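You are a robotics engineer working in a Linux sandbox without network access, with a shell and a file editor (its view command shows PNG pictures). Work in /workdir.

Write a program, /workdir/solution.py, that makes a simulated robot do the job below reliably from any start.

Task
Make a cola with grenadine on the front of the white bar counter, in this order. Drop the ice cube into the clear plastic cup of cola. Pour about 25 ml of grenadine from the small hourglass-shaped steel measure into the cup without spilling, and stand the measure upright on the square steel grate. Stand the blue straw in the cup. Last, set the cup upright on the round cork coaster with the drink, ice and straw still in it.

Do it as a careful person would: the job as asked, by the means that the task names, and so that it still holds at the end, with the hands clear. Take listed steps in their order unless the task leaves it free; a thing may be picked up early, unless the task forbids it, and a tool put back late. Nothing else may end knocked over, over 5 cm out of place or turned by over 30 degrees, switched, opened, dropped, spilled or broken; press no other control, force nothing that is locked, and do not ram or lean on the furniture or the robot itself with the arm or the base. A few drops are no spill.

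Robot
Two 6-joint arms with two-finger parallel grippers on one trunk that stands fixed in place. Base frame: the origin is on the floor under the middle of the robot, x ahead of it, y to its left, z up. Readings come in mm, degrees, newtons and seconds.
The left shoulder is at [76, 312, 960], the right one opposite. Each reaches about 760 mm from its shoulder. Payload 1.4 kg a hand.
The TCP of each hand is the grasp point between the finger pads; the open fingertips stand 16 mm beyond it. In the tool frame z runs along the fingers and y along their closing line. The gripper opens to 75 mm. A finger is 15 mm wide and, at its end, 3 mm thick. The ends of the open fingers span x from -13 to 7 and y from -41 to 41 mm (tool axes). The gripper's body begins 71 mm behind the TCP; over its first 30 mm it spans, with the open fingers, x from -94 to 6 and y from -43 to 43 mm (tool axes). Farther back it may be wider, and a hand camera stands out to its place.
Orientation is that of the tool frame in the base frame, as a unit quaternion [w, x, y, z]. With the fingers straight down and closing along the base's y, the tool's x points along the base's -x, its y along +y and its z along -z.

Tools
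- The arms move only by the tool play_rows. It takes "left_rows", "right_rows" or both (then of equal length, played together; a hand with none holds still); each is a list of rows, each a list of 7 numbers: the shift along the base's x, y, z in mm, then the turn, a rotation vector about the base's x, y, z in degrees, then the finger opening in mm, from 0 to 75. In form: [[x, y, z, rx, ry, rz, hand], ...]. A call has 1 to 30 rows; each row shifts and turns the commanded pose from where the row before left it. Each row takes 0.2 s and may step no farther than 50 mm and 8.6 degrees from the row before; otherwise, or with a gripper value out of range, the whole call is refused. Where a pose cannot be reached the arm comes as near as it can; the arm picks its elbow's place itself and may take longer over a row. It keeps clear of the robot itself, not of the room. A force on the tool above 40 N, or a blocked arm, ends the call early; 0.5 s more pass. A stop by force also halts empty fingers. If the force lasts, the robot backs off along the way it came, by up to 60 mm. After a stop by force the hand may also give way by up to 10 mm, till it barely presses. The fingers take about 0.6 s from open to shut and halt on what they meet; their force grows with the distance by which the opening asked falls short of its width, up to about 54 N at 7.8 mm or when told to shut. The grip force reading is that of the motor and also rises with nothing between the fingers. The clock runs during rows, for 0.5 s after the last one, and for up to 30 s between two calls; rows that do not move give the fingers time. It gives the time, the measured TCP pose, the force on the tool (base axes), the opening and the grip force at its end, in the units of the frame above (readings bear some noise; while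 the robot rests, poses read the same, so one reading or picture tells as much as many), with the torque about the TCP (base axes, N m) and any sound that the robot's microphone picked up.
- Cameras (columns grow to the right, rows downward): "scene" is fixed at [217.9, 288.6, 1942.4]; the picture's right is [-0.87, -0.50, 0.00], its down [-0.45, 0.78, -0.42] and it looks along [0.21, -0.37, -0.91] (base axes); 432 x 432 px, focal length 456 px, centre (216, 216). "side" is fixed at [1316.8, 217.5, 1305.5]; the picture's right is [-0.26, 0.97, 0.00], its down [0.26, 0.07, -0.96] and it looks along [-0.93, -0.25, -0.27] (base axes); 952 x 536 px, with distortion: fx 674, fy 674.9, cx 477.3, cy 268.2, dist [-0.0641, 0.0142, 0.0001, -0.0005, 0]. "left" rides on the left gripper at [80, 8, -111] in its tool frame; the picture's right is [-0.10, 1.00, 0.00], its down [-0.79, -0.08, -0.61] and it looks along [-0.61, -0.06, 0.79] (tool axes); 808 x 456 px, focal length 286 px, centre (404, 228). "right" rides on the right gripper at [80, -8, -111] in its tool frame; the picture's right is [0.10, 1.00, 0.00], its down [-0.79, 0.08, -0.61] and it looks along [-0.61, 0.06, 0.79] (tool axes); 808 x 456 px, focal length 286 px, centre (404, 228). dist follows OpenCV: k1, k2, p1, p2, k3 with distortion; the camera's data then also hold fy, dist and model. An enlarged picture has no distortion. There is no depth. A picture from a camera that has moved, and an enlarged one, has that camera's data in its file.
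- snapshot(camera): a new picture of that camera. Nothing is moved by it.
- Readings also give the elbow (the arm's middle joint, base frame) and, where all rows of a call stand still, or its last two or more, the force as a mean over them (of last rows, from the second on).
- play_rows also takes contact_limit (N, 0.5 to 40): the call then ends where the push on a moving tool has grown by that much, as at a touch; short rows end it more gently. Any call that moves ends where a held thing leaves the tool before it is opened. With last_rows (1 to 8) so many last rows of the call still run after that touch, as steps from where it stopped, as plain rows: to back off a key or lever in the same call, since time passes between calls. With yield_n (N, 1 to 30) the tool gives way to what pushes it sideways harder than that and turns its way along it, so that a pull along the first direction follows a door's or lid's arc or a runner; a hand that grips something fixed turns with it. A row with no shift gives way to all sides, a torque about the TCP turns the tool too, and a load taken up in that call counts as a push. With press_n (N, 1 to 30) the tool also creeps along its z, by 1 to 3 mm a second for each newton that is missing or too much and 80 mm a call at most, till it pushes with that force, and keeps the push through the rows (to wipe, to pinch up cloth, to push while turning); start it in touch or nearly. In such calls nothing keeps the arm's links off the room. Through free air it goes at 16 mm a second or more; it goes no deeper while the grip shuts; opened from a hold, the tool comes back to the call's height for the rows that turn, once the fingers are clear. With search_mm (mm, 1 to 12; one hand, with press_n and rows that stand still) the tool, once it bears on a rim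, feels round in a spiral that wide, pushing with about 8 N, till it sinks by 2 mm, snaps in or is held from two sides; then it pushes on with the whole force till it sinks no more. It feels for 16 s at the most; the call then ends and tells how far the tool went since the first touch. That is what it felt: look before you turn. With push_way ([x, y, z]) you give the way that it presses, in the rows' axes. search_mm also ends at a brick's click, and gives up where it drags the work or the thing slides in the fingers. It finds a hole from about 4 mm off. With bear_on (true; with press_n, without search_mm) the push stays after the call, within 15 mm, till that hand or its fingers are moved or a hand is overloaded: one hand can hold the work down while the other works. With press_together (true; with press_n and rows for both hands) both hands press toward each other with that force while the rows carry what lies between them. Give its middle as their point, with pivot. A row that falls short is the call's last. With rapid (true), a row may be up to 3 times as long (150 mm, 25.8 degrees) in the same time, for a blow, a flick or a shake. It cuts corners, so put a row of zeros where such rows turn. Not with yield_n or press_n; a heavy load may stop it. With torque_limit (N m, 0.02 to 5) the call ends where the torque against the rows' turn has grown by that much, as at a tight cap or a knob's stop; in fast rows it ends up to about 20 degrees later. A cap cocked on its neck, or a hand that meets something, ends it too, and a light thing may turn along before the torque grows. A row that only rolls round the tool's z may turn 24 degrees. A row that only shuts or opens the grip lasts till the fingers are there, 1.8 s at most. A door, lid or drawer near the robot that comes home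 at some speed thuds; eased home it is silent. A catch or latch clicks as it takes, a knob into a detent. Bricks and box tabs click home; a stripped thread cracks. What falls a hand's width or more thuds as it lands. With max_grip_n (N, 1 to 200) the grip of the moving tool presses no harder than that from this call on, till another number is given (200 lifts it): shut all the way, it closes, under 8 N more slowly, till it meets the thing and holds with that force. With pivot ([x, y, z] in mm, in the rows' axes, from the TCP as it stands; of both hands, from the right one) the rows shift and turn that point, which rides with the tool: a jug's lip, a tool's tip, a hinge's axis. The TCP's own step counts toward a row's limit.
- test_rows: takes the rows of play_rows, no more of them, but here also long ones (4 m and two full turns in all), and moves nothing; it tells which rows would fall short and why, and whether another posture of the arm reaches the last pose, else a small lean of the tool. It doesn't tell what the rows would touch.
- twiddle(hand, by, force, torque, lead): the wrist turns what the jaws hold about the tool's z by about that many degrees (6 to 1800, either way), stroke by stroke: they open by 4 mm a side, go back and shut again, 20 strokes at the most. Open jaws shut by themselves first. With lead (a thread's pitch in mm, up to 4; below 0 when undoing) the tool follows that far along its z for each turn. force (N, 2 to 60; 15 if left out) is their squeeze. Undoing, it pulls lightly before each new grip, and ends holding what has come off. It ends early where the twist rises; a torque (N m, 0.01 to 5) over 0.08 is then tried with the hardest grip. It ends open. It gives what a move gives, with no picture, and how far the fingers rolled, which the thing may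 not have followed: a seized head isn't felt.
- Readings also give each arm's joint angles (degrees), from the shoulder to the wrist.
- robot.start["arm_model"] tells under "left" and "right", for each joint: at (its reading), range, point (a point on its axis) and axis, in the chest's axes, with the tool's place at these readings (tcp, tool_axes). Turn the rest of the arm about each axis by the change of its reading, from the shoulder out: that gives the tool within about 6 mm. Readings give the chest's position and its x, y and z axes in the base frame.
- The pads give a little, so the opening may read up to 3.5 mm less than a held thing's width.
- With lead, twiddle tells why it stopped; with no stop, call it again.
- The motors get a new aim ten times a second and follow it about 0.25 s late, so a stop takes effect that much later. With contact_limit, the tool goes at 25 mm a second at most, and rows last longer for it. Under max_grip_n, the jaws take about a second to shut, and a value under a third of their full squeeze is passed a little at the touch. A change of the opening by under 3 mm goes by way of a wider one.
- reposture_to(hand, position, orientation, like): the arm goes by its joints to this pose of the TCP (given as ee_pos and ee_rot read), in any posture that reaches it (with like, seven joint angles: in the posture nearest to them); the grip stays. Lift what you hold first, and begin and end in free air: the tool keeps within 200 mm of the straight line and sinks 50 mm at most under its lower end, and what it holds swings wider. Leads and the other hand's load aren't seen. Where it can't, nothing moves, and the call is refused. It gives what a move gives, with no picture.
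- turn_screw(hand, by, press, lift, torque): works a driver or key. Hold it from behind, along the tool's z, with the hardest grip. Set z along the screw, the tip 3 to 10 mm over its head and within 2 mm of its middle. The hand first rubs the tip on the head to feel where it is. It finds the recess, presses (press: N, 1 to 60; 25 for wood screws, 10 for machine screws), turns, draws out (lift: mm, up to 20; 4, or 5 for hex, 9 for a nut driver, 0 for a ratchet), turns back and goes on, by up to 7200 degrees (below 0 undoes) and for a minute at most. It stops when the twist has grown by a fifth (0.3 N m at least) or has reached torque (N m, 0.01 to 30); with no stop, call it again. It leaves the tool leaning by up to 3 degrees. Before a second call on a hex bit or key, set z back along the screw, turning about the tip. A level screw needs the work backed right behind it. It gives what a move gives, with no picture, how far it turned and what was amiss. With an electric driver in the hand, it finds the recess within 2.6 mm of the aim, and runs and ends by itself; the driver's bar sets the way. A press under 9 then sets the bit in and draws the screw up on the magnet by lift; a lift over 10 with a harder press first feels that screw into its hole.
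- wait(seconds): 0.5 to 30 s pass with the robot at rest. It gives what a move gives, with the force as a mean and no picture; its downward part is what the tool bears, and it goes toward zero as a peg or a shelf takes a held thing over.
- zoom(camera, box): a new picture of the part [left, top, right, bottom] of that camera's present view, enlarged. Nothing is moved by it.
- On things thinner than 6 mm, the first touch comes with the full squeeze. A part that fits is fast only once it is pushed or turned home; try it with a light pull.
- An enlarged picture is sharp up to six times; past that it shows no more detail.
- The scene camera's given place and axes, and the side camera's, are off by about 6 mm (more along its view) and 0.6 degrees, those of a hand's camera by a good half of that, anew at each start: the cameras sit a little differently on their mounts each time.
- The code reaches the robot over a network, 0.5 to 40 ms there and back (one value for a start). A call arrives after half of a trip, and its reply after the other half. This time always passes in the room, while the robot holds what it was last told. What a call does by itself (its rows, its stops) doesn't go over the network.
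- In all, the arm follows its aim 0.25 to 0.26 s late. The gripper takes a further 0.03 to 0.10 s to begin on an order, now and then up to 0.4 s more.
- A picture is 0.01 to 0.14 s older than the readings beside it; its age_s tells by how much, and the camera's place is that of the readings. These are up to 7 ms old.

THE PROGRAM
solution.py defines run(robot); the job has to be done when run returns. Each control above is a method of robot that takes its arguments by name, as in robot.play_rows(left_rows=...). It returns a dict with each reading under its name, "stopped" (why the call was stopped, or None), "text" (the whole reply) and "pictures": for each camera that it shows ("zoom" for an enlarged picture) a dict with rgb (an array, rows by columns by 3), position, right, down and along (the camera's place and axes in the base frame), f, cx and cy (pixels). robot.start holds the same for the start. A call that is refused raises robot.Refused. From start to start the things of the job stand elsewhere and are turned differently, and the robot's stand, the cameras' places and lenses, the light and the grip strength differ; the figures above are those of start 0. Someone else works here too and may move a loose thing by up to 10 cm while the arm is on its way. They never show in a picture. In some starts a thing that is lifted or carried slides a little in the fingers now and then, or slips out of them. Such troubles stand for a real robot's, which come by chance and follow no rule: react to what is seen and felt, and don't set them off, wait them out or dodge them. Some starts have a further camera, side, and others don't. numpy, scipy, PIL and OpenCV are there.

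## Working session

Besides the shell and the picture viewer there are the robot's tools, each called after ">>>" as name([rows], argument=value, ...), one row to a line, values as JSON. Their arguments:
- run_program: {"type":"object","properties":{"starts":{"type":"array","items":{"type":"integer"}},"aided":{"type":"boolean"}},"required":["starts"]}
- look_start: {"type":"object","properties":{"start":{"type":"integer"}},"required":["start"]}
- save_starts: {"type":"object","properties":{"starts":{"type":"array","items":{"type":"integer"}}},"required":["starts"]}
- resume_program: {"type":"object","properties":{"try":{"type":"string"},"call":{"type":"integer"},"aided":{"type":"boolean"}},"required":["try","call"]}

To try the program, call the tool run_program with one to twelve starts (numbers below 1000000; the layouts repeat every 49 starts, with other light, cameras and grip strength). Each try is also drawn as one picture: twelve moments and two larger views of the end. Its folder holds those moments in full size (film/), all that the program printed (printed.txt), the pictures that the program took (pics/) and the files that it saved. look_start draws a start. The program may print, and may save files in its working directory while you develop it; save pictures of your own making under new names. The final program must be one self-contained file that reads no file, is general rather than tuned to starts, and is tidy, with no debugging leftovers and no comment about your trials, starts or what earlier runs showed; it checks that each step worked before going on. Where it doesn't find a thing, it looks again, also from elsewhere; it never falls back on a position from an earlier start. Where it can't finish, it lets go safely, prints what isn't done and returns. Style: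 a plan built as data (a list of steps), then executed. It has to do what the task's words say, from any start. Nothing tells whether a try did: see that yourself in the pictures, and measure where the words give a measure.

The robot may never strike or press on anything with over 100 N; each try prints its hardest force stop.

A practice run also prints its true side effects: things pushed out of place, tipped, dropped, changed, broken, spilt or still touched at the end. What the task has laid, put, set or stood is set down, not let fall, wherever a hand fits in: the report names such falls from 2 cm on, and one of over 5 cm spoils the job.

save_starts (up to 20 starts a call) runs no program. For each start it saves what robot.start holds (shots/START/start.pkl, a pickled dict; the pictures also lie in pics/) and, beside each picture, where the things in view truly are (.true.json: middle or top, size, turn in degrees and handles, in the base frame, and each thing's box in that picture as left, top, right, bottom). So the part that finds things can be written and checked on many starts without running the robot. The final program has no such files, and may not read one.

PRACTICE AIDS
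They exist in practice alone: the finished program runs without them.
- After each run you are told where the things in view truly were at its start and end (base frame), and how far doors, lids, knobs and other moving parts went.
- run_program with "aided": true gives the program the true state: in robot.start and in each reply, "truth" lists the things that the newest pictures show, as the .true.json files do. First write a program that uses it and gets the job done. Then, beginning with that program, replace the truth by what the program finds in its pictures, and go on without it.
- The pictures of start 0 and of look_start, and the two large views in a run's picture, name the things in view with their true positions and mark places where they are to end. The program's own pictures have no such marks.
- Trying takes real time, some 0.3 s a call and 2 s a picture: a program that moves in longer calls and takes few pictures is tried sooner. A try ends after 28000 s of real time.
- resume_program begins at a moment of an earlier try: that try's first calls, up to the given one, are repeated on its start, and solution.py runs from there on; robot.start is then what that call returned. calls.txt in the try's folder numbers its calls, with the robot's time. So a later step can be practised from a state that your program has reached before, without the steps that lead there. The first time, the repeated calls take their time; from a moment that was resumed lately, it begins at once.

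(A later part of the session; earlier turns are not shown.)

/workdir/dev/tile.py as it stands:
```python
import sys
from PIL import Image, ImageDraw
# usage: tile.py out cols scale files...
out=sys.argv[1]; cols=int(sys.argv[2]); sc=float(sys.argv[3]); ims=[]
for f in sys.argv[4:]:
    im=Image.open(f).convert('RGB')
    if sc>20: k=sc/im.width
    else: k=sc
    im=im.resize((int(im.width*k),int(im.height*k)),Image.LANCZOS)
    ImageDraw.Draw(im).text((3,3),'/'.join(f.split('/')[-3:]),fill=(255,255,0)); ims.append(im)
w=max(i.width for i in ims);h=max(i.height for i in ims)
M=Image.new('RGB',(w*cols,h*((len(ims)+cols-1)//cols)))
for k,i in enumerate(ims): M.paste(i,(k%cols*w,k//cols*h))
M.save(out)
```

View /workdir/dev/a.png

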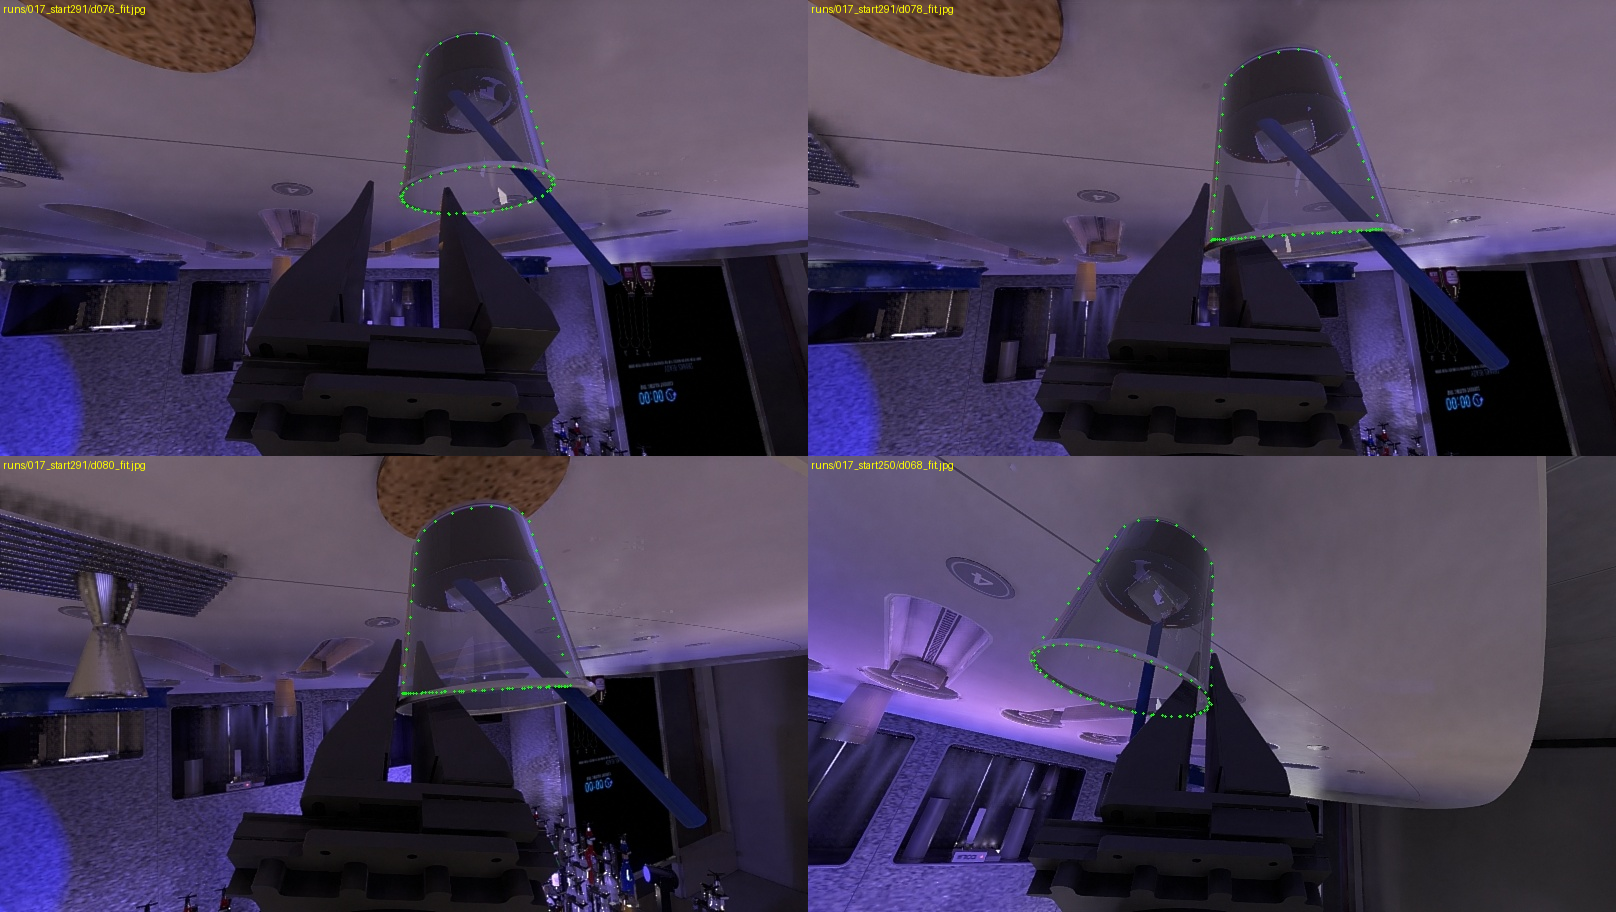

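```bash
cd /workdir/dev; cat ../runs/017_start283/printed.txt; grep -n -A70 "pick measure" ../runs/017_start283/log.txt | cut -c1-200 | head -90; echo; grep -h "held hand" ../runs/01[57]_*/log.txt | grep measure | cut -c1-150
```

```text
[121] drawn (array([-52., -61.,   0.]), {'name': 'ice cube', 'centre': [616.0, -144.0, 912.0], 'size': [26.0, 26.0, 24.0], 'yaw': 59.0, 'tilt': 0, 'foot_top_z': [900.0, 924.0]}) ice cube est-true [2.1 0.8 0. ] tilt 0/0
Trying to drop the ice cube into the cup: the grate is not where it was.
Trying to drop the ice cube into the cup: the ice cube is not where it was.
[228] pour measure est-true [-1.1  2.5  2.7] tilt 67/65 40.0
The drink has risen by about 25 ml.
Trying to stand the measure on the grate: no hand can reach the grate from here.
Trying to stand the measure on the grate: no hand can put the measure down from here.
Trying to stand the measure on the grate: no hand can put the measure down from here.
Trying to stand the measure on the grate: no hand can put the measure down from here.
Not done: stand the measure on the grate; stand the straw in the cup; set the cup on the coaster; have the straw in the served cup.
[271] calls 192 real 1068 cpu 66 MB 513
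98:[194] pick measure right pitch 25 [ 0.  0. 73.]
99-[200] sight 0.41 chi 2.3 [ 0.4 -0.   0.4]
100-[200] fit scene 0.77 [ 0.5 -0.1  0.   0.   0.   0. ] measure est-true [-0.  1.  0.] tilt 0/0 pic [45]
101-[200] fit hand 0.41 [-4.9  0.4  0.   0.   0.   0. ] measure est-true [-4.9  1.4  0. ] tilt 0/0 pic [46]
102-[203] sight 0.48 chi 2.1 [-0.1  0.3  0.1]
103-[203] fit scene 0.71 [ 1.2 -0.4  0.   0.   0.   0. ] measure est-true [-0.4  1.2 -0. ] tilt 0/0 pic [47]
104-[203] fit hand 0.45 [-2.7 -0.4  0.   0.   0.   0. ] measure est-true [-3.1  0.8 -0. ] tilt 0/0 pic [48]
105-[207] settle [ 1.4 -1.1  0.7] -> [ 1.4 -1.1  0.7] 0
106-[209] grip 0 right 41.3 tcp [ 689.6 -262.1  974.2] shifted [0.5 0.2 0.6] q [ 6. 38. 78. -4. 97. -0.]
107-[212] sight 0.29
108-[212] held hand 0.48 [-0.7  0.8 -0.9  0.1  0.4  0.2] measure est-true [-0.8  1.4  0.3] tilt 2/2 pic [50]
109-[212] picked call 144 measure est-true [-0.8  1.4  0.3] tilt 2/2
110-[217] sight 0.23
111-[217] held hand 0.47 [ 0.1 -0.1 -0.1  0.   0.2 -0.1] measure est-true [0.  0.3 2. ] tilt 1/0 pic [52]
112-[217] fit scene 0.66 [-0.4  0.3  0.   0.   0.   0. ] cup est-true [ 0.3  2.8 -0.5] tilt 0/0 pic [53]
113-[217] fit hand 0.17 [ 5.9 -3.   0.   0.   0.   0. ] cup est-true [ 6.2 -0.3 -0.5] tilt 0/0 pic [54]
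114-[220] CHECKPOINT bring_measure_cup call 148
115-[220] brought measure est-true [-0.9  1.5  1.1] tilt 0/0 cost 6.7
116-[220] settle [-0.3  1.  -1.9] -> [-0.3  1.  -1.9] 0
117-[228] pour measure est-true [-1.1  2.5  2.7] tilt 67/65 40.0
118-[254] fit scene 0.66 [-0.1 -0.5  0.   0.   0.   0. ] cup est-true [ 0.2  2.2 -0.5] tilt 0/0 pic [57]
119-[254] level 28.75 pic 58
120-[254] == pour the grenadine into the cup True real 493
121-[254] CHECKPOINT 5 call 160
122-[263] sight 0.34 chi 1.5 [-0.1  0.1  0.4]
123-[263] held hand 0.39 [-24.    3.3   1.7   4.3  20.8   1.1] measure est-true [-12.7  -4.5  -4.4] tilt 21/11 pic [60]
124-[263] fit scene 0.63 [ 0.2  0.2  0.   0.   0.  -0.2] grate est-true [-0.4  1.9  0. ] tilt 0/0 pic [61]
125-[263] fit hand 0.38 [-2.  -2.2  0.   0.   0.   0.9] grate est-true [-2.4 -0.2  0. ] tilt 0/0 pic [62]
126-[263] SETBACK no hand can reach the grate from here
127-[271] mosaic
128-[271] find 0.82 coaster est-true [-0.5  2.1  0. ] tilt 0/0
129-[271] find 0.67 cup est-true [-0.1  1.6 -0.5] tilt 0/0
130-[271] find 0.61 grate est-true [-0.3  1.6 -0. ] tilt 0/0
131-[271] find 0.95 straw est-true [-0.9  3.7 -0.5] tilt 90/90
132-[271] SETBACK no hand can put the measure down from here
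133-[271] mosaic
134-[271] find 0.82 coaster est-true [-0.4  2.1  0. ] tilt 0/0
135-[271] find 0.67 cup est-true [-0.1  1.6 -0.5] tilt 0/0
136-[271] find 0.62 grate est-true [-0.3  1.5 -0. ] tilt 0/0
137-[271] find 0.95 straw est-true [-0.9  3.7 -0.5] tilt 90/90
138-[271] SETBACK no hand can put the measure down from here
139-[271] mosaic
140-[271] find 0.82 coaster est-true [-0.5  2.1  0. ] tilt 0/0
141-[271] find 0.67 cup est-true [-0.2  1.6 -0.5] tilt 0/0
142-[271] find 0.61 grate est-true [-0.2  1.5 -0. ] tilt 0/0
143-[271] find 0.95 straw est-true [-0.9  3.7 -0.5] tilt 90/90
144-[271] SETBACK no hand can put the measure down from here
145-[271] == stand the measure on the grate False real 168
146-[271] SETBACK no hand can put the measure down from here
147-[271] calls 192 real 1068 cpu 66 MB 513

[176] held hand 0.50 [ 3.4  0.5 -0.9  0.1 -2.7  0.3] measure est-true [-0.4  0.9 -0.8] tilt 2/1 pic [43]
[182] held hand 0.51 [0.1 0.1 0.  0.1 0.  0.1] measure est-true [-1.8  0.5 -1.2] tilt 1/3 pic [45]
[226] held hand 0.52 [-3.4  0.5 -0.2  0.7  1.9 -0.1] measure est-true [ 0.1 -1.1  2.1] tilt 2/1 pic [53]
[201] held hand 0.54 [ 2.4  0.3 -0.6  0.  -1.4  0.1] measure est-true [-0.7 -0.5 -0.4] tilt 0/1 pic [42]
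[250] held hand 0.55 [-0.  -2.5 -0.2 -1.2  0.4 -3.2] measure est-true [-0.5 -0.4 -0.2] tilt 2/2 pic [55]
[258] held hand 0.58 [ 2.4  1.  -0.2  1.3 -2.6  0. ] measure est-true [-1.  -0.2 -1.5] tilt 2/1 pic [57]
[342] held hand 0.59 [ 2.6  1.3  0.7  0.9 -1.6 -0.1] measure est-true [-0.9 -0.2  1. ] tilt 2/1 pic [76]
[352] held hand 0.56 [-0.3  0.1  0.  -0.   0.1 -0.1] measure est-true [-1.1 -0.9 -1.4] tilt 0/2 pic [78]
[165] held hand 0.56 [ 0.6 -0.9 -0.1 -0.3 -0.1 -0.6] measure est-true [ 0.6 -2.  -0.1] tilt 2/2 pic [42]
[170] held hand 0.66 [ 0.  -0.1  0.1  0.4 -0.2 -0.1] measure est-true [ 2.1 -2.8  0.7] tilt 0/1 pic [44]
[213] held hand 0.29 [-3.6 -1.9  4.6  0.4  2.2  0.9] measure est-true [ 5.3  0.2 -1.3] tilt 2/11 pic [52]
[140] held hand 0.51 [ 2.1  2.5 -0.5  1.1 -0.8  1.9] measure est-true [ 2.8 -1.2 -0.6] tilt 1/2 pic [30]
[183] held hand 0.52 [ 0.1 -0.3  0.1  0.   0.1 -0.1] measure est-true [ 2.5 -1.2  0.6] tilt 1/1 pic [43]
[190] held hand 0.55 [ 0.6  0.2 -0.   0.1 -0.4  0. ] measure est-true [2.3 0.7 0.4] tilt 1/1 pic [45]
[256] held hand 0.57 [-1.6  2.1  0.3  1.1  0.9  0.1] measure est-true [-0.2  1.7  3. ] tilt 1/1 pic [56]
[208] held hand 0.51 [ 4.1  0.3 -0.6  0.2 -1.6 -0.2] measure est-true [ 1.9 -1.4  0.7] tilt 1/2 pic [43]
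[213] held hand 0.56 [ 1.1  0.4 -0.2  0.2 -0.7  0. ] measure est-true [ 5.2 -1.9  1.1] tilt 0/2 pic [45]
[266] held hand 0.55 [-1.8  1.1  0.   0.2  0.7 -0.1] measure est-true [ 1.  -4.7  2.2] tilt 0/2 pic [53]
[192] held hand 0.47 [ 2.9  0.1 -1.8 -0.1 -2.3 -0.3] measure est-true [ 2.7 -0.9 -0. ] tilt 2/1 pic [42]
[198] held hand 0.50 [-0.4 -0.1  0.  -0.   0.5 -0.2] measure est-true [ 0.9 -0.2  1.1] tilt 2/3 pic [44]
[256] held hand 0.50 [ 0.8 -0.5 -0.6 -0.2 -0.4 -0.2] measure est-true [ 2.1 -1.  -0.7] tilt 0/2 pic [53]
[135] held hand 0.57 [ 0.8  0.  -1.7 -0.1 -0.5  0.1] measure est-true [-0.3  1.3 -1.4] tilt 0/1 pic [30]
[142] held hand 0.49 [ 0.5  0.2 -0.2  0.1 -0.2  0. ] measure est-true [0.6 1.2 0.3] tilt 2/2 pic [32]
[233] held hand 0.56 [ 1.5  0.9 -1.2  0.5 -1.5 -0. ] measure est-true [-1.5  1.5  0.4] tilt 2/0 pic [51]
[239] held hand 0.48 [-0.4  0.1  0.1  0.   0.4  0. ] measure est-true [-2.6  2.4 -0.7] tilt 2/3 pic [53]
[138] held hand 0.55 [ 1.9  1.8 -2.3  0.6 -0.1  1.1] measure est-true [ 3.6  0.9 -2. ] tilt 1/2 pic [30]
[145] held hand 0.57 [-0.2 -0.7  0.  -0.3  0.1 -0. ] measure est-true [ 0.1  1.2 -0.4] tilt 1/2 pic [32]
[183] held hand 0.49 [-0.5 -0.3  0.3 -0.2 -0.3 -0.4] measure est-true [ 4.4 -0.5 -1. ] tilt 0/0 pic [40]
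[141] held hand 0.51 [ 0.9 -1.3 -0.1 -0.7  1.  -1. ] measure est-true [-0.3 -0.1 -1.1] tilt 2/2 pic [30]
[150] held hand 0.62 [ 1.1 -0.8  0.1  2.  -0.4 -0.5] measure est-true [-0.3 -0.8 -0.1] tilt 2/2 pic [32]
[186] held hand 0.46 [-0.5  0.4 -0.4  0.1  0.1  0.2] measure est-true [0.1 2.2 0.3] tilt 1/1 pic [40]
[138] held hand 0.48 [ 3.4  1.8 -0.7  0.5 -2.7  1.4] measure est-true [ 2.3  1.1 -1.3] tilt 2/2 pic [30]
[144] held hand 0.47 [-1.2  0.4  0.2  0.1  0.9  0.4] measure est-true [1.4 0.9 0.4] tilt 2/5 pic [32]
[197] held hand 0.51 [ 1.1  1.7  0.2  1.  -1.9  2.7] measure est-true [ 2.6  0.9 -1. ] tilt 2/4 pic [41]
[189] held hand 0.58 [ 0.5 -1.4 -0.8 -0.4 -0.1 -0.6] measure est-true [ 3.4 -0.2  0.5] tilt 1/2 pic [35]
[196] held hand 0.58 [ 0.5  0.2 -0.2  0.1 -0.3 -0.1] measure est-true [ 4.  -0.3  0.4] tilt 0/1 pic [37]
[279] held hand 0.64 [ 2.3  2.1 -0.2  1.  -1.1  0.2] measure est-true [ 4.1  1.1 -0.9] tilt 1/1 pic [56]
[289] held hand 0.55 [ 1.5  0.1 -0.3 -0.1 -1.1  0.1] measure est-true [ 2.1  1.6 -3.5] tilt 1/1 pic [58]
[222] held hand 0.54 [ 3.3  0.2 -0.3 -0.6 -2.8  0.8] measure est-true [2.8 0.8 0.1] tilt 2/2 pic [45]
[229] held hand 0.46 [ 5.2  4.5 -0.1  2.9 -2.2  6.3] measure est-true [ 4.3  0.2 -0.8] tilt 4/6 pic [47]
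[301] held hand 0.53 [ 3.6  1.6 -0.   0.6 -1.1 -0.6] measure est-true [ 4.9  1.3 -0.4] tilt 0/2 pic [66]
[309] held hand 0.48 [ 1.   0.   0.   0.3 -1.8 -0.2] measure est-true [ 3.8  2.1 -2.6] tilt 2/0 pic [68]
[376] held hand 0.59 [ 1.8  1.3  0.1  0.5 -0.6 -0.1] measure est-true [2.1 1.9 1.2] tilt 0/1 pic [83]
[383] held hand 0.48 [-0.2 -0.1  0.1  0.  -0.1  0. ] measure est-true [ 2.8  1.7 -0.8] tilt 0/1 pic [85]
[212] held hand 0.48 [-0.7  0.8 -0.9  0.1  0.4  0.2] measure est-true [-0.8  1.4  0.3] tilt 2/2 pic [50]
[217] held hand 0.47 [ 0.1 -0.1 -0.1  0.   0.2 -0.1] measure est-true [0.  0.3 2. ] tilt 1/0 pic [52]
[263] held hand 0.39 [-24.    3.3   1.7   4.3  20.8   1.1] measure est-true [-12.7  -4.5  -4.4] tilt 21/11 pic [60]
[250] held hand 0.52 [ 1.4 -0.1 -2.   0.2 -1.1 -0.1] measure est-true [6.3 1.1 0. ] tilt 0/2 pic [45]
[257] held hand 0.51 [ 0.3 -0.   0.1  0.  -0.3  0. ] measure est-true [5.7 1.7 0.8] tilt 1/2 pic [47]
[303] held hand 0.59 [-0.7  0.2  0.3  0.1  0.4 -0. ] measure est-true [ 3.8  0.1 -0.3] tilt 0/2 pic [55]
[214] held hand 0.60 [ 1.4  2.5 -2.7  1.  -0.5  2.2] measure est-true [ 3.4  2.7 -2.2] tilt 1/2 pic [40]
[221] held hand 0.51 [-0.7 -1.9  0.3 -1.8  0.6  0.1] measure est-true [3.2 3.  0.6] tilt 2/2 pic [42]
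[263] held hand 0.50 [ 3.7  0.5 -0.3  0.1 -3.6  0.8] measure est-true [ 3.4  1.2 -3.8] tilt 3/2 pic [50]
[172] held hand 0.54 [ 3.   0.4 -0.6  0.3 -2.1 -0.1] measure est-true [1.7 0.9 0.2] tilt 1/2 pic [35]
[180] held hand 0.58 [ 0.3 -1.3  0.  -0.5  0.3  0.1] measure est-true [0.6 1.4 1.3] tilt 1/4 pic [37]
[219] held hand 0.55 [-1.2  0.2 -0.1  0.3  1.5  0. ] measure est-true [ 0.3 -0.4 -1. ] tilt 2/2 pic [45]
```

```bash
cd /workdir/dev; rm -f a.png; grep -l "tilt 2/11" ../runs/01[57]_*/log.txt; python tile.py a.png 2 808 ../runs/017_start283/d052*.jpg ../runs/017_start283/d060*.jpg ../runs/017_start283/d061*.jpg $(dirname $(grep -l "tilt 2/11" ../runs/01[57]_*/log.txt))/d052*.jpg; grep -A12 "tilt 2/11" ../runs/01[57]_*/log.txt | cut -c1-220
```

```text
../runs/015_start226/log.txt
../runs/015_start226/log.txt:[213] held hand 0.29 [-3.6 -1.9  4.6  0.4  2.2  0.9] measure est-true [ 5.3  0.2 -1.3] tilt 2/11 pic [52]
../runs/015_start226/log.txt-[213] fit scene 0.39 [ 2.4 -2.2  0.   0.   0.   0.4] grate est-true [ 2.4 -3.1 -0. ] tilt 0/0 pic [53]
../runs/015_start226/log.txt-[213] fit hand 0.19 [-15.1  14.4   0.    0.    0.    1.6] grate est-true [-15.1  13.5  -0. ] tilt 0/0 pic [54]
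../runs/015_start226/log.txt-[217] fit scene 0.44 [0.2 0.1 0.  0.  0.  0. ] grate est-true [ 0.2 -0.9 -0. ] tilt 0/0 pic [55]
../runs/015_start226/log.txt-[219] CHECKPOINT bring_measure_grate call 129
../runs/015_start226/log.txt-[219] brought measure est-true [ 7.3  2.5 -6.5] tilt 0/11 cost 0.3
../runs/015_start226/log.txt-[223] settle [-0.8 -0.1 -1. ] -> [-0.8 -0.1 -1. ] 0
../runs/015_start226/log.txt-[226] lower [ 7.6 -0.9 -3.8  0.2 -1.3 -0.1] 6 z [912.0, 1010.0]
../runs/015_start226/log.txt-[226] release w 39.0 measure est-true [ 7.4  1.3 -6.9] tilt 1/11 z [912.0, 1010.0]
../runs/015_start226/log.txt-[227]   MOVED measure [ 5. -8. -3.] tilt 0 hands [1016, 22] call 138
../runs/015_start226/log.txt-[227] grip 75.0 right 74.9 tcp [ 584.6 -326.7  983.2] shifted [ 0.2 -0.   0.3] q [ -4.  15. 111. -12.  85.  -0.]
../runs/015_start226/log.txt-[229] released {'name': 'spirit measure', 'centre': [585.0, -340.0, 958.0], 'size': [44.0, 42.0, 88.0], 'yaw': 69.0, 'tilt': 0, 'foot_top_z': [914.0, 1002.0]}
../runs/015_start226/log.txt-[233] fit scene 0.52 [  1.1 -14.4  -0.    0.    0.    0. ] measure est-true [ 4.6 -5.  -0. ] tilt 0/0 pic [57]
```

View /workdir/dev/a.png

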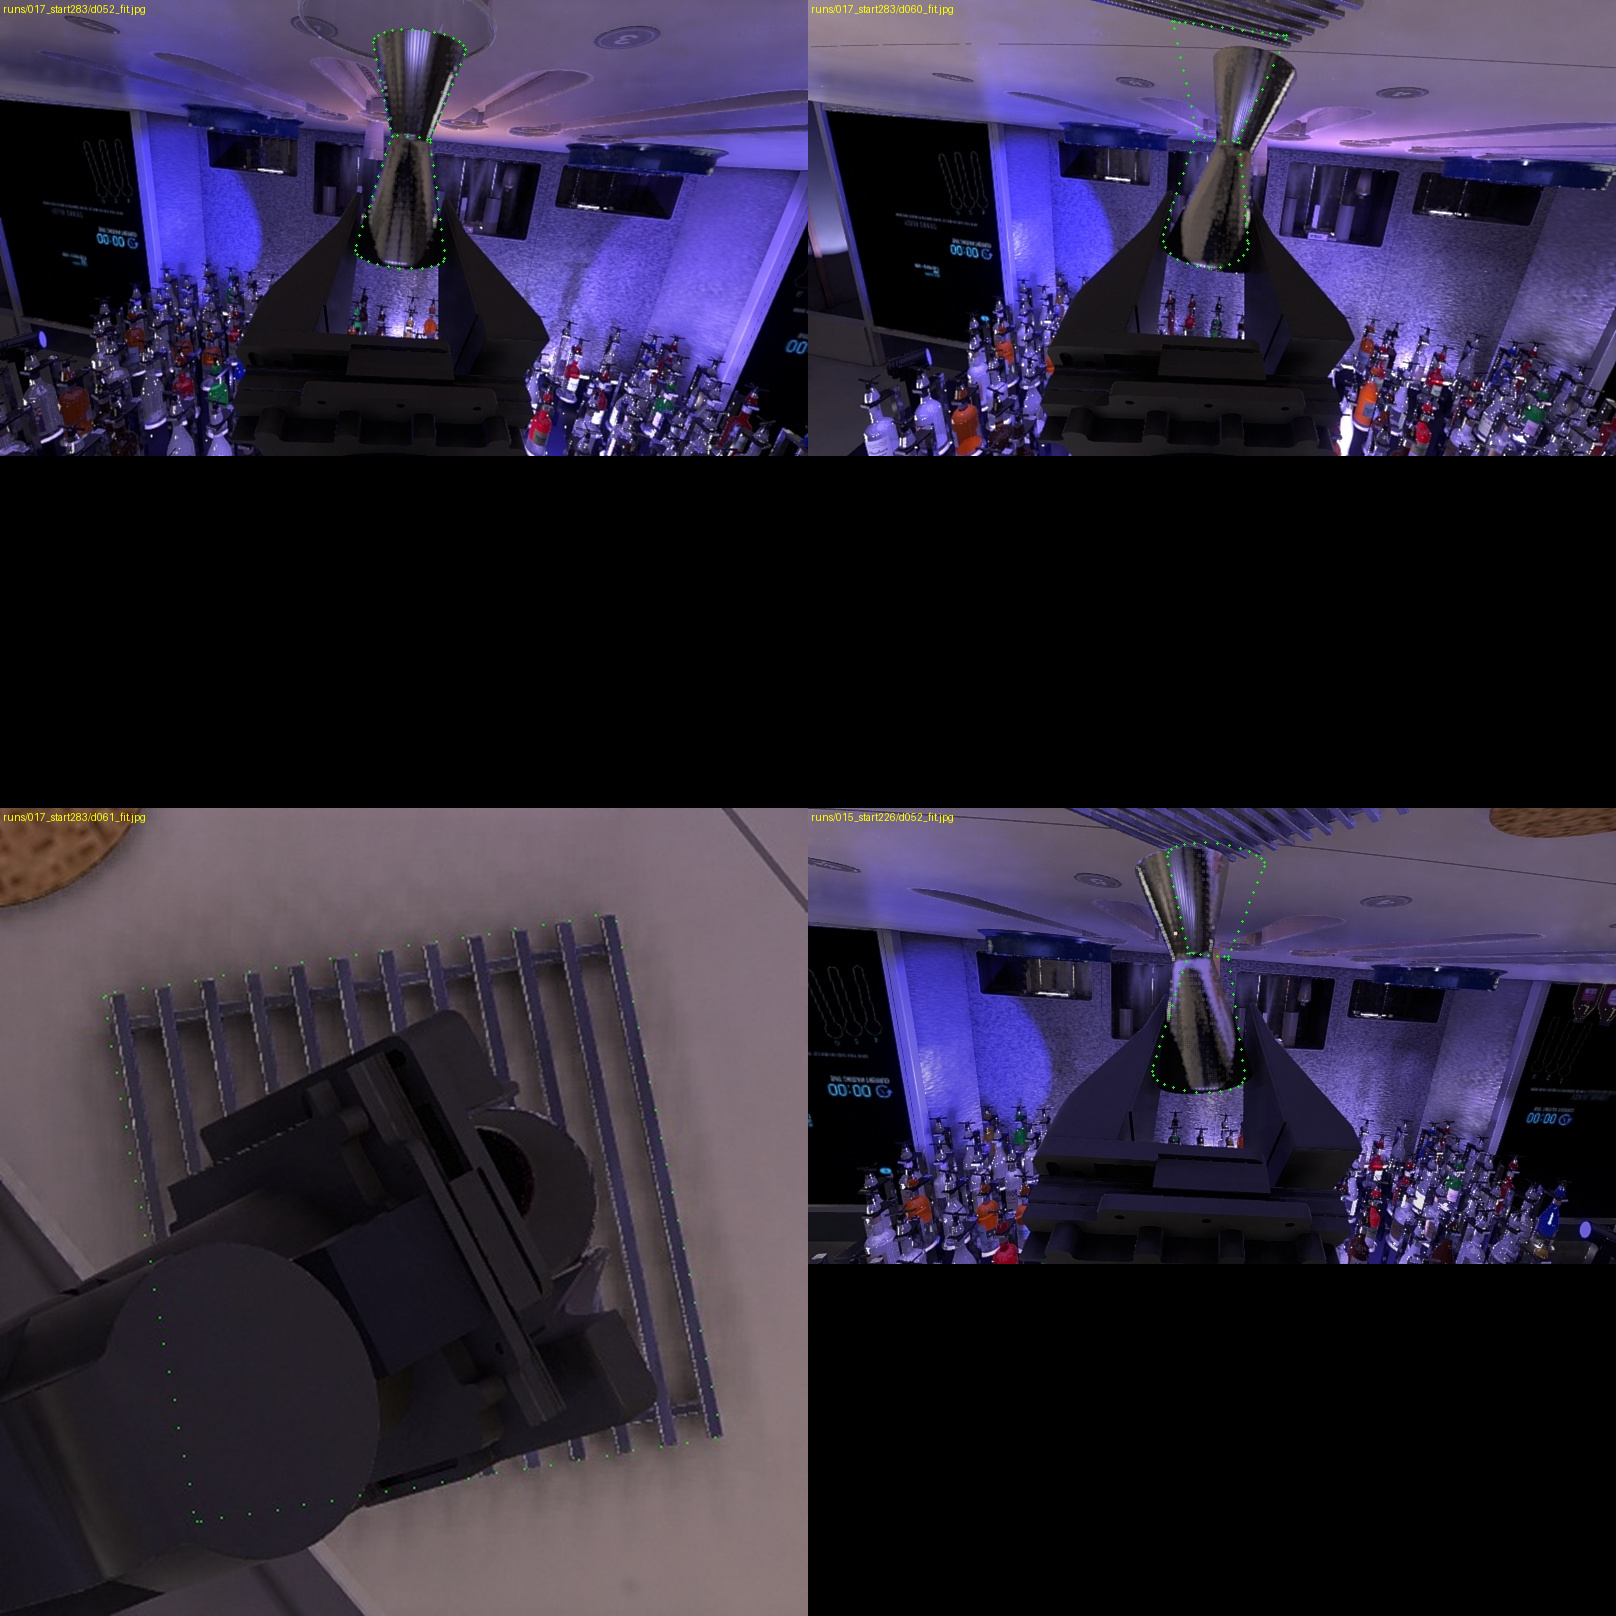

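```bash
cd /workdir/runs; for k in "ice cube" straw cup; do echo "== $k"; for d in 01[57]_*; do echo -n "$d: "; grep -E "(picked call [0-9]+|brought|release w [0-9.]+) $k" $d/log.txt | sed -E 's/.*est-true//; s/ z .*//' | tr '\n' '|'; echo; done; done; du -sh /workdir/runs; df -h /workdir | tail -1
```

```text
== ice cube
015_start207:  [-4.1 -0.2 -0.3] tilt 0/1| [-1.9  1.2  1.8] tilt 1/1| [-1.3 -0.6  0.1] tilt 0/1| [-3.9 -0.  -0.8] tilt 19/19 cost 7.2|
015_start212:  [-2.1  1.  -1.9] tilt 1/1| [-2.2 -0.  -2.1] tilt 9/9 cost 8.7|
015_start220: 
015_start226:  [-0.8  2.2  0.5] tilt 0/0| [1.7 0.7 1.5] tilt 9/9 cost 9.0|
015_start227:  [2.6 0.1 0.2] tilt 0/0| [ 2.4 -0.4 -0.6] tilt 19/19 cost 8.9|
015_start229:  [-10.8  -0.2   1.3] tilt 0/0| [-10.    2.4   1.2] tilt 1/1|
015_start230:  [ 1.  -2.6  0.2] tilt 0/0| [ 2.7 -2.5  5.6] tilt 25/20 cost 7.0|
015_start234:  [ 1.  -1.1  0.4] tilt 0/0| [-0.9 -2.   1.2] tilt 19/19 cost 7.5|
015_start235: 
015_start237:  [-2.4  0.7 -0.2] tilt 1/1| [-3.4 -0.3 -0.8] tilt 5/4 cost 4.8|
015_start242: 
015_start244: 
017_start247:  [-2.3 -0.7 -0.9] tilt 1/1| [-1.1  1.1  0.6] tilt 7/7 cost 7.2|
017_start250:  [-2.4 -0.7  0.1] tilt 0/1| [-2.   0.6  2. ] tilt 7/7 cost 8.6|
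017_start254:  [-0.5 -1.3  0.5] tilt 0/0| [-0.8  0.1  2.2] tilt 17/19 cost 10.2|
017_start261: 
017_start269:  [ 0.7  0.3 -0.3] tilt 0/1| [-0.1  0.5 -0.7] tilt 15/15 cost 7.4|
017_start278:  [-0.6 -1.6  0.3] tilt 0/1| [-2.9  1.1 -0.3] tilt 15/15 cost 7.4|
017_start283:  [-0.9  0.8  0.1] tilt 0/0| [-1.6  0.7 -0.1] tilt 2/2 cost 7.5|
017_start284:  [3.  0.1 0.5] tilt 0/0| [3.6 1.9 0.6] tilt 6/6 cost 7.2|
017_start291:  [1.9 0.4 0.3] tilt 0/0| [3.2 2.5 0.3] tilt 5/5 cost 9.3|
017_start293:  [0.4 0.3 1. ] tilt 1/1| [0.9 1.8 0.6] tilt 5/5 cost 10.0|
== straw
015_start207:  [-0.6 -0.6  1.1] tilt 90/90| [0.9 3.  0.1] tilt 12/168 cost 0.9| [ 1.1  2.7 -0.5] tilt 11/169|
015_start212:  [-1.  -0.7  0.4] tilt 89/91| [-0.4 -1.3 -0.4] tilt 19/161 cost 1.6| [ 1.  -0.4  0.8] tilt 18/162|
015_start220: 
015_start226:  [-1.2  1.8  2.9] tilt 90/93| [ 2.4 -1.3  2.7] tilt 18/165 cost 1.8| [ 4.  -1.6  1.9] tilt 18/165|
015_start227:  [2.9 0.1 0.6] tilt 90/90| [2.5 2.  0.4] tilt 11/169 cost 3.6| [2.8 0.5 0.1] tilt 11/169|
015_start229: 
015_start230:  [5.4 0.3 1.4] tilt 89/91| [ 4.2 -0.3  1.7] tilt 18/17 cost 5.0| [ 5.2 -0.1  1.4] tilt 19/18|
015_start234:  [-1.1  0.1  1.1] tilt 90/90| [-1.7  0.8 -0.4] tilt 18/162 cost 4.6| [-2.  -0.7 -1.8] tilt 18/162|
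015_start235: 
015_start237:  [-0.4  0.8  0.8] tilt 89/91| [-0.4  1.9  1.4] tilt 11/12 cost 9.4| [0.4 2.8 1.5] tilt 12/12|
015_start242: 
015_start244: 
017_start247:  [-3.6  1.1 -1.4] tilt 90/89| [ 3.7 -1.7 -0.9] tilt 11/167 cost 0.7| [ 4.6 -3.3 -1.6] tilt 10/168|
017_start250:  [ 1.  -1.2 -0.7] tilt 90/90| [1.9 0.1 0.7] tilt 4/176 cost 0.3| [ 1.3 -1.6  0.6] tilt 4/176|
017_start254:  [ 0.8 -0.1  0.6] tilt 90/90| [ 3.9 -2.   0.9] tilt 11/169 cost 5.2| [ 4.2 -2.   0.2] tilt 10/170|
017_start261: 
017_start269:  [2.3 0.5 0.7] tilt 90/90| [ 2.5 -0.5  2.2] tilt 5/5 cost 4.4| [ 3.1 -0.8  2.1] tilt 5/5|
017_start278:  [2.2 0.7 0.3] tilt 90/90| [ 2.6 -0.5  0.6] tilt 11/10 cost 5.5| [4.2 0.  0.6] tilt 12/11|
017_start283: 
017_start284:  [ 3.9 -0.   0.1] tilt 90/90| [6.  0.3 2.6] tilt 18/18 cost 5.7| [ 2.6 -2.4  0.9] tilt 19/20|
017_start291:  [0.3 2.8 0.6] tilt 90/90| [0.9 3.  2. ] tilt 19/19 cost 5.2| [1.8 3.6 1.5] tilt 19/19|
017_start293:  [0.6 1.4 0.8] tilt 90/90| [1.5 3.1 2.6] tilt 18/18 cost 6.8| [2.2 3.2 2.4] tilt 19/19|
== cup
015_start207:  [ 1.   1.5 -0.5] tilt 2/2| [2.4 1.2 2. ] tilt 0/1 cost 0.3| [3.  1.  1.9] tilt 2/3|
015_start212:  [ 4.5 -0.2 -2.1] tilt 3/4| [ 2.4 -3.2  1.5] tilt 1/4 cost 0.4| [ 3.2 -2.  -0.8] tilt 1/6|
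015_start220: 
015_start226:  [ 2.8 -0.3  0.7] tilt 7/6| [ 6.1 -4.6 -1.5] tilt 1/2 cost 0.2| [ 5.8 -4.2 -1.4] tilt 1/0|
015_start227:  [ 8.6 -0.5 -2.9] tilt 4/1| [ 6.7 -5.3 -0.3] tilt 0/4 cost 0.2| [ 6.6 -4.8 -0.2] tilt 1/5|
015_start229: 
015_start230:  [ 5.  -0.1 -1.1] tilt 1/1| [ 1.  -2.9  0.4] tilt 1/1 cost 0.2| [ 1.  -1.9 -0.2] tilt 0/0|
015_start234:  [1.7 0.5 0.2] tilt 3/3| [ 2.5 -1.4  0.3] tilt 0/0 cost 0.3| [ 2.9 -0.9 -0.9] tilt 1/1|
015_start235: 
015_start237:  [ 1.1 -2.2 -2.4] tilt 1/2| [ 1.2 -1.6 -2.6] tilt 0/2 cost 0.2| [-0.5 -3.5 -4.9] tilt 1/1|
015_start242: 
015_start244: 
017_start247:  [ 2.3 -1.  -1.3] tilt 2/3| [ 2.1 -2.4  1.8] tilt 0/1 cost 0.3| [ 3.3 -1.8  0.2] tilt 1/1|
017_start250:  [ 0.6  0.5 -0. ] tilt 1/2| [2.1 1.2 0.2] tilt 0/1 cost 0.3| [ 2.8  1.4 -0.6] tilt 1/1|
017_start254:  [ 2.5 -1.3  0.6] tilt 1/1| [ 0.3 -2.4  3.1] tilt 1/2 cost 0.3| [ 1.5 -1.   3.2] tilt 1/0|
017_start261: 
017_start269:  [ 6.9 -3.5 -0.3] tilt 2/3| [ 4.4 -3.2 -0. ] tilt 0/1 cost 0.3| [ 4.9 -2.9  0.3] tilt 0/1|
017_start278:  [ 2.3 -2.8 -0.8] tilt 2/3| [ 1.3 -2.2  1.2] tilt 0/1 cost 0.3| [ 1.1 -1.6 -0. ] tilt 1/1|
017_start283: 
017_start284:  [5.9 5.3 0.6] tilt 3/3| [ 7.3  2.3 -0.9] tilt 1/0 cost 0.3| [ 7.2  1.9 -1.3] tilt 1/2|
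017_start291:  [14.9  9.1 -6.8] tilt 10/2| [13.8  9.8 -7.2] tilt 1/10 cost 0.3| [13.5 10.9 -7.7] tilt 1/12|
017_start293:  [0.8 2.6 0. ] tilt 2/3| [ 3.   0.9 -0.7] tilt 1/1 cost 0.3| [1.8 1.9 0.1] tilt 1/2|
6.8G	/workdir/runs
/dev/vda        252G  8.7G   73G  11% /
```

```bash
cd /workdir/runs; cat 015_start226/printed.txt; grep -E "MOVED|held|picked|brought|release|grip|pour|SETBACK|==" 015_start226/log.txt | cut -c1-210; grep -h "MOVED" 01[57]_*/log.txt | awk '{print}' | grep -v straw | cut -c1-140 | head -80
```

```text
Trying to drop the ice cube into the cup: the ice cube is not where it was.
[182] pour measure est-true [ 2.1 -3.9  3.2] tilt 67/68 40.2
The drink has risen by about 27 ml.
The drink stands on the coaster.
[322] calls 208 real 1089 cpu 76
[13] == raise the arms True real 26
[13] == find the things True real 19
[82] == calibrate the arms True real 169
[92]   MOVED ice cube [56. 10.  0.] tilt 0 hands [86, 895] call 48
[96] SETBACK the ice cube is not where it was
[124] grip 0 left 25.7 tcp [601.4 223.4 919.2] shifted [ 1.4 -1.1 -1.7] q [  4.  48.  54.  50.  69. -31.]
[126] picked call 80 ice cube est-true [-0.8  2.2  0.5] tilt 0/0
[133] brought ice cube est-true [1.7 0.7 1.5] tilt 9/9 cost 9.0
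[138] grip 38 left 37.8 tcp [523.3 -15.3 990.9] shifted [-0.3  0.2 -0.3] q [33. 37. 62. 39. 89. -0.]
[145] == drop the ice cube into the cup True real 165
[162] grip 0 right 40.3 tcp [713.7 -56.9 972.7] shifted [-0.4  0.3 -1.8] q [20. 58. 42. 14. 90.  1.]
[165] held hand 0.56 [ 0.6 -0.9 -0.1 -0.3 -0.1 -0.6] measure est-true [ 0.6 -2.  -0.1] tilt 2/2 pic [42]
[165] picked call 108 measure est-true [ 0.6 -2.  -0.1] tilt 2/2
[170] held hand 0.66 [ 0.  -0.1  0.1  0.4 -0.2 -0.1] measure est-true [ 2.1 -2.8  0.7] tilt 0/1 pic [44]
[174] brought measure est-true [ 2.3 -2.4  1.2] tilt 0/1 cost 6.9
[182] pour measure est-true [ 2.1 -3.9  3.2] tilt 67/68 40.2
[207] == pour the grenadine into the cup True real 378
[213] held hand 0.29 [-3.6 -1.9  4.6  0.4  2.2  0.9] measure est-true [ 5.3  0.2 -1.3] tilt 2/11 pic [52]
[219] brought measure est-true [ 7.3  2.5 -6.5] tilt 0/11 cost 0.3
[226] release w 39.0 measure est-true [ 7.4  1.3 -6.9] tilt 1/11 z [912.0, 1010.0]
[227]   MOVED measure [ 5. -8. -3.] tilt 0 hands [1016, 22] call 138
[227] grip 75.0 right 74.9 tcp [ 584.6 -326.7  983.2] shifted [ 0.2 -0.   0.3] q [ -4.  15. 111. -12.  85.  -0.]
[229] released {'name': 'spirit measure', 'centre': [585.0, -340.0, 958.0], 'size': [44.0, 42.0, 88.0], 'yaw': 69.0, 'tilt': 0, 'foot_top_z': [914.0, 1002.0]}
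[233] == stand the measure on the grate True real 85
[253] grip 0 left 5.9 tcp [594.5 270.3 918.4] shifted [ 2.4  0.5 -0.3] q [ 3. 57. 36. 66. 91.  2.]
[255] picked call 160 straw est-true [-1.2  1.8  2.9] tilt 90/93
[264] brought straw est-true [ 2.4 -1.3  2.7] tilt 18/165 cost 1.8
[272] release w 5.8 straw est-true [ 4.  -1.6  1.9] tilt 18/165 z [904.0, 1051.0]
[273]   MOVED straw [10.  9. -7.] tilt 148 hands [62, 652] call 173
[273] grip 24 left 23.9 tcp [ 547.5  -32.6 1037.8] shifted [-0.2  0.1 -0.8] q [ 32.  30. 110. -55.  85.   9.]
[275] released {'name': 'paper straw', 'centre': [546.0, -29.0, 970.0], 'size': [7.0, 7.0, 150.0], 'yaw': -109.0, 'tilt': 148, 'foot_top_z': [903.0, 1036.0]}
[282] == stand the straw in the cup True real 102
[299]   MOVED cup [10.  3.  2.] tilt 4 hands [707, 47] call 189
[299]   MOVED straw [-1. 33.  1.] tilt 146 hands [724, 59] call 189
[299] grip 0 right 4.3 tcp [506.3  11.  976. ] shifted [3.9 0.3 0.4] q [36. 47. 43. 59. 93. -5.]
[301] held hand 0.71 [13.3 10.3 -0.9  4.3 -6.3  2.2] cup est-true [ 2.8 -0.3  0.7] tilt 7/6 pic [82]
[301] picked call 192 cup est-true [ 2.8 -0.3  0.7] tilt 7/6
[305] held hand 0.68 [ 0.2  0.3 -0.6  0.1  0.2  0.4] cup est-true [ 6.1 -4.6 -1.5] tilt 1/2 pic [84]
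[305] brought cup est-true [ 6.1 -4.6 -1.5] tilt 1/2 cost 0.2
[313]   MOVED coaster [4. 1. 0.] tilt 0 hands [843, 86] call 201
[313] release w 4.0 cup est-true [ 5.8 -4.2 -1.4] tilt 1/0 z [906.0, 988.0]
[315] grip 34 right 33.9 tcp [ 531.2 -120.6  983.3] shifted [-0.1 -0.5 -0.5] q [22. 43. 46. 66. 92. -6.]
[317] released {'name': 'clear plastic cup', 'centre': [549.0, -149.0, 947.0], 'size': [82.0, 80.0, 82.0], 'yaw': 153.0, 'tilt': 0, 'foot_top_z': [906.0, 988.0]}
[322] == set the cup on the coaster True real 132
[322] == have the straw in the served cup True real 1
[142]   MOVED ice cube [ 3. -1.  0.] tilt 1 hands [658, 12] call 83
[153]   MOVED cup [5. 2. 0.] tilt 0 hands [802, 53] call 91
[288]   MOVED cup [-3. -1.  0.] tilt 0 hands [105, 695] call 172
[323]   MOVED cup [1. 3. 0.] tilt 1 hands [807, 48] call 192
[343]   MOVED coaster [7. 1. 0.] tilt 0 hands [874, 87] call 203
[344]   MOVED coaster [6. 2. 0.] tilt 0 hands [874, 87] call 204
[104]   MOVED ice cube [-3.  2.  0.] tilt 0 hands [29, 910] call 49
[315]   MOVED measure [-2. -2. -1.] tilt 0 hands [29, 706] call 189
[445]   MOVED coaster [ 3. -3.  0.] tilt 0 hands [90, 607] call 282
[446]   MOVED cup [ 2. -3. -3.] tilt 0 hands [49, 593] call 284
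[141]   MOVED ice cube [-7.  0.  0.] tilt 0 hands [29, 859] call 76
[179]   MOVED ice cube [-3.  0.  0.] tilt 0 hands [27, 854] call 117
[264]   MOVED ice cube [-3. -1.  0.] tilt 0 hands [29, 852] call 182
[302]   MOVED ice cube [-4.  0.  0.] tilt 0 hands [28, 849] call 207
[388]   MOVED ice cube [-3. -1.  0.] tilt 0 hands [29, 847] call 275
[92]   MOVED ice cube [56. 10.  0.] tilt 0 hands [86, 895] call 48
[227]   MOVED measure [ 5. -8. -3.] tilt 0 hands [1016, 22] call 138
[299]   MOVED cup [10.  3.  2.] tilt 4 hands [707, 47] call 189
[313]   MOVED coaster [4. 1. 0.] tilt 0 hands [843, 86] call 201
[215]   MOVED cup [ 2. -2.  0.] tilt 0 hands [95, 842] call 123
[226]   MOVED cup [ 1. -3.  0.] tilt 0 hands [324, 842] call 126
[341]   MOVED cup [ 2. -2.  0.] tilt 0 hands [52, 840] call 206
[358]   MOVED coaster [ 2. -2.  0.] tilt 0 hands [93, 641] call 217
[358]   MOVED coaster [ 2. -3.  0.] tilt 0 hands [92, 640] call 218
[359]   MOVED cup [ 1. -2. -2.] tilt 0 hands [54, 629] call 220
[98]   MOVED ice cube [-3.  0.  0.] tilt 0 hands [22, 962] call 51
[132]   MOVED ice cube [-4.  1.  0.] tilt 0 hands [23, 960] call 78
[173]   MOVED ice cube [-9. -1.  0.] tilt 0 hands [24, 959] call 119
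[211]   MOVED ice cube [-3. -1.  0.] tilt 0 hands [23, 953] call 147
[251]   MOVED ice cube [-5. -1.  0.] tilt 0 hands [24, 951] call 188
[287]   MOVED ice cube [-12.   0.   0.] tilt 0 hands [23, 947] call 214
[318]   MOVED ice cube [8. 0. 0.] tilt 0 hands [15, 941] call 243
[354]   MOVED cup [5. 1. 1.] tilt 2 hands [53, 965] call 225
[351]   MOVED cup [4. 4. 1.] tilt 2 hands [777, 52] call 218
[367]   MOVED coaster [3. 0. 0.] tilt 0 hands [894, 90] call 230
[103]   MOVED ice cube [-6.  7.  0.] tilt 0 hands [27, 808] call 51
[186]   MOVED ice cube [-3.  4.  0.] tilt 0 hands [24, 809] call 122
[224]   MOVED ice cube [-4.  4.  0.] tilt 0 hands [26, 811] call 149
[265]   MOVED ice cube [-2.  4.  0.] tilt 0 hands [27, 811] call 190
[403]   MOVED ice cube [-8.  9.  0.] tilt 0 hands [25, 813] call 286
[342]   MOVED cup [4. 0. 1.] tilt 1 hands [51, 887] call 192
[363]   MOVED coaster [ 3. -2.  0.] tilt 0 hands [83, 738] call 206
[101]   MOVED ice cube [-2.  2.  0.] tilt 0 hands [29, 828] call 51
[176]   MOVED ice cube [-3.  2.  0.] tilt 0 hands [30, 829] call 118
[251]   MOVED ice cube [-3.  3.  0.] tilt 0 hands [28, 828] call 185
[339]   MOVED ice cube [-3.  3.  0.] tilt 0 hands [29, 829] call 252
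[382]   MOVED ice cube [-2.  2.  0.] tilt 0 hands [28, 830] call 278
[136]   MOVED ice cube [-4.  3.  0.] tilt 0 hands [29, 787] call 73
[171]   MOVED ice cube [-4.  4.  0.] tilt 0 hands [26, 788] call 112
[201]   MOVED ice cube [-3.  1.  0.] tilt 0 hands [27, 790] call 136
[262]   MOVED cup [4. 0. 1.] tilt 2 hands [50, 695] call 162
[280]   MOVED coaster [ 2. -3.  0.] tilt 0 hands [83, 550] call 175
[262]   MOVED cup [0. 3. 1.] tilt 1 hands [697, 55] call 159
[279]   MOVED coaster [3. 1. 0.] tilt 0 hands [829, 85] call 173
[100]   MOVED ice cube [-3. -1.  0.] tilt 0 hands [9, 861] call 53
[206]   MOVED measure [-3.  1. -1.] tilt 0 hands [997, 31] call 114
[107]   MOVED grate [-3.  1.  0.] tilt 0 hands [1062, 250] call 48
[143]   MOVED grate [-4.  1.  0.] tilt 0 hands [1060, 251] call 70
[238]   MOVED ice cube [-103.   46.    0.] tilt 0 hands [41, 913] call 149
[113]   MOVED ice cube [-110.    7.    0.] tilt 0 hands [39, 856] call 48
[113]   MOVED cup [-107.  -10.    0.] tilt 0 hands [148, 890] call 48
[99]   MOVED ice cube [-118.  -10.    0.] tilt 0 hands [37, 963] call 44
[128]   MOVED ice cube [-26. -13.   0.] tilt 0 hands [44, 896] call 63
[153]   MOVED ice cube [-27.  -8.   0.] tilt 0 hands [43, 873] call 81
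[273]   MOVED measure [ 4.  4. -2.] tilt 0 hands [29, 790] call 163
[345]   MOVED measure [ 1. -3. -1.] tilt 0 hands [604, 31] call 206
[481]   MOVED coaster [ 4. -4.  0.] tilt 0 hands [87, 667] call 301
[113]   MOVED ice cube [-51. -61.   0.] tilt 0 hands [842, 40] call 48
[137]   MOVED ice cube [ 17. -53.   0.] tilt 0 hands [869, 394] call 82
[173]   MOVED ice cube [-2. -1.  2.] tilt 0 hands [923, 16] call 113
[103]   MOVED ice cube [-20. -18.   0.] tilt 0 hands [822, 36] call 46
[142]   MOVED ice cube [-65. -51.   0.] tilt 0 hands [823, 40] call 68
[179]   MOVED ice cube [-84. -15.   0.] tilt 0 hands [827, 43] call 89
[386]   MOVED cup [5. 1. 1.] tilt 2 hands [693, 46] call 229
[403]   MOVED coaster [3. 0. 0.] tilt 0 hands [921, 85] call 241
[110]   MOVED ice cube [-23.  13.   0.] tilt 0 hands [38, 830] call 47
[143]   MOVED ice cube [-83.  78.   0.] tilt 0 hands [38, 828] call 68
[368]   MOVED coaster [4. 1. 0.] tilt 0 hands [797, 84] call 222
[369]   MOVED cup [ 6. -6. -5.] tilt 0 hands [793, 40] call 224
[101]   MOVED ice cube [-55.  63.   0.] tilt 0 hands [43, 789] call 48
```

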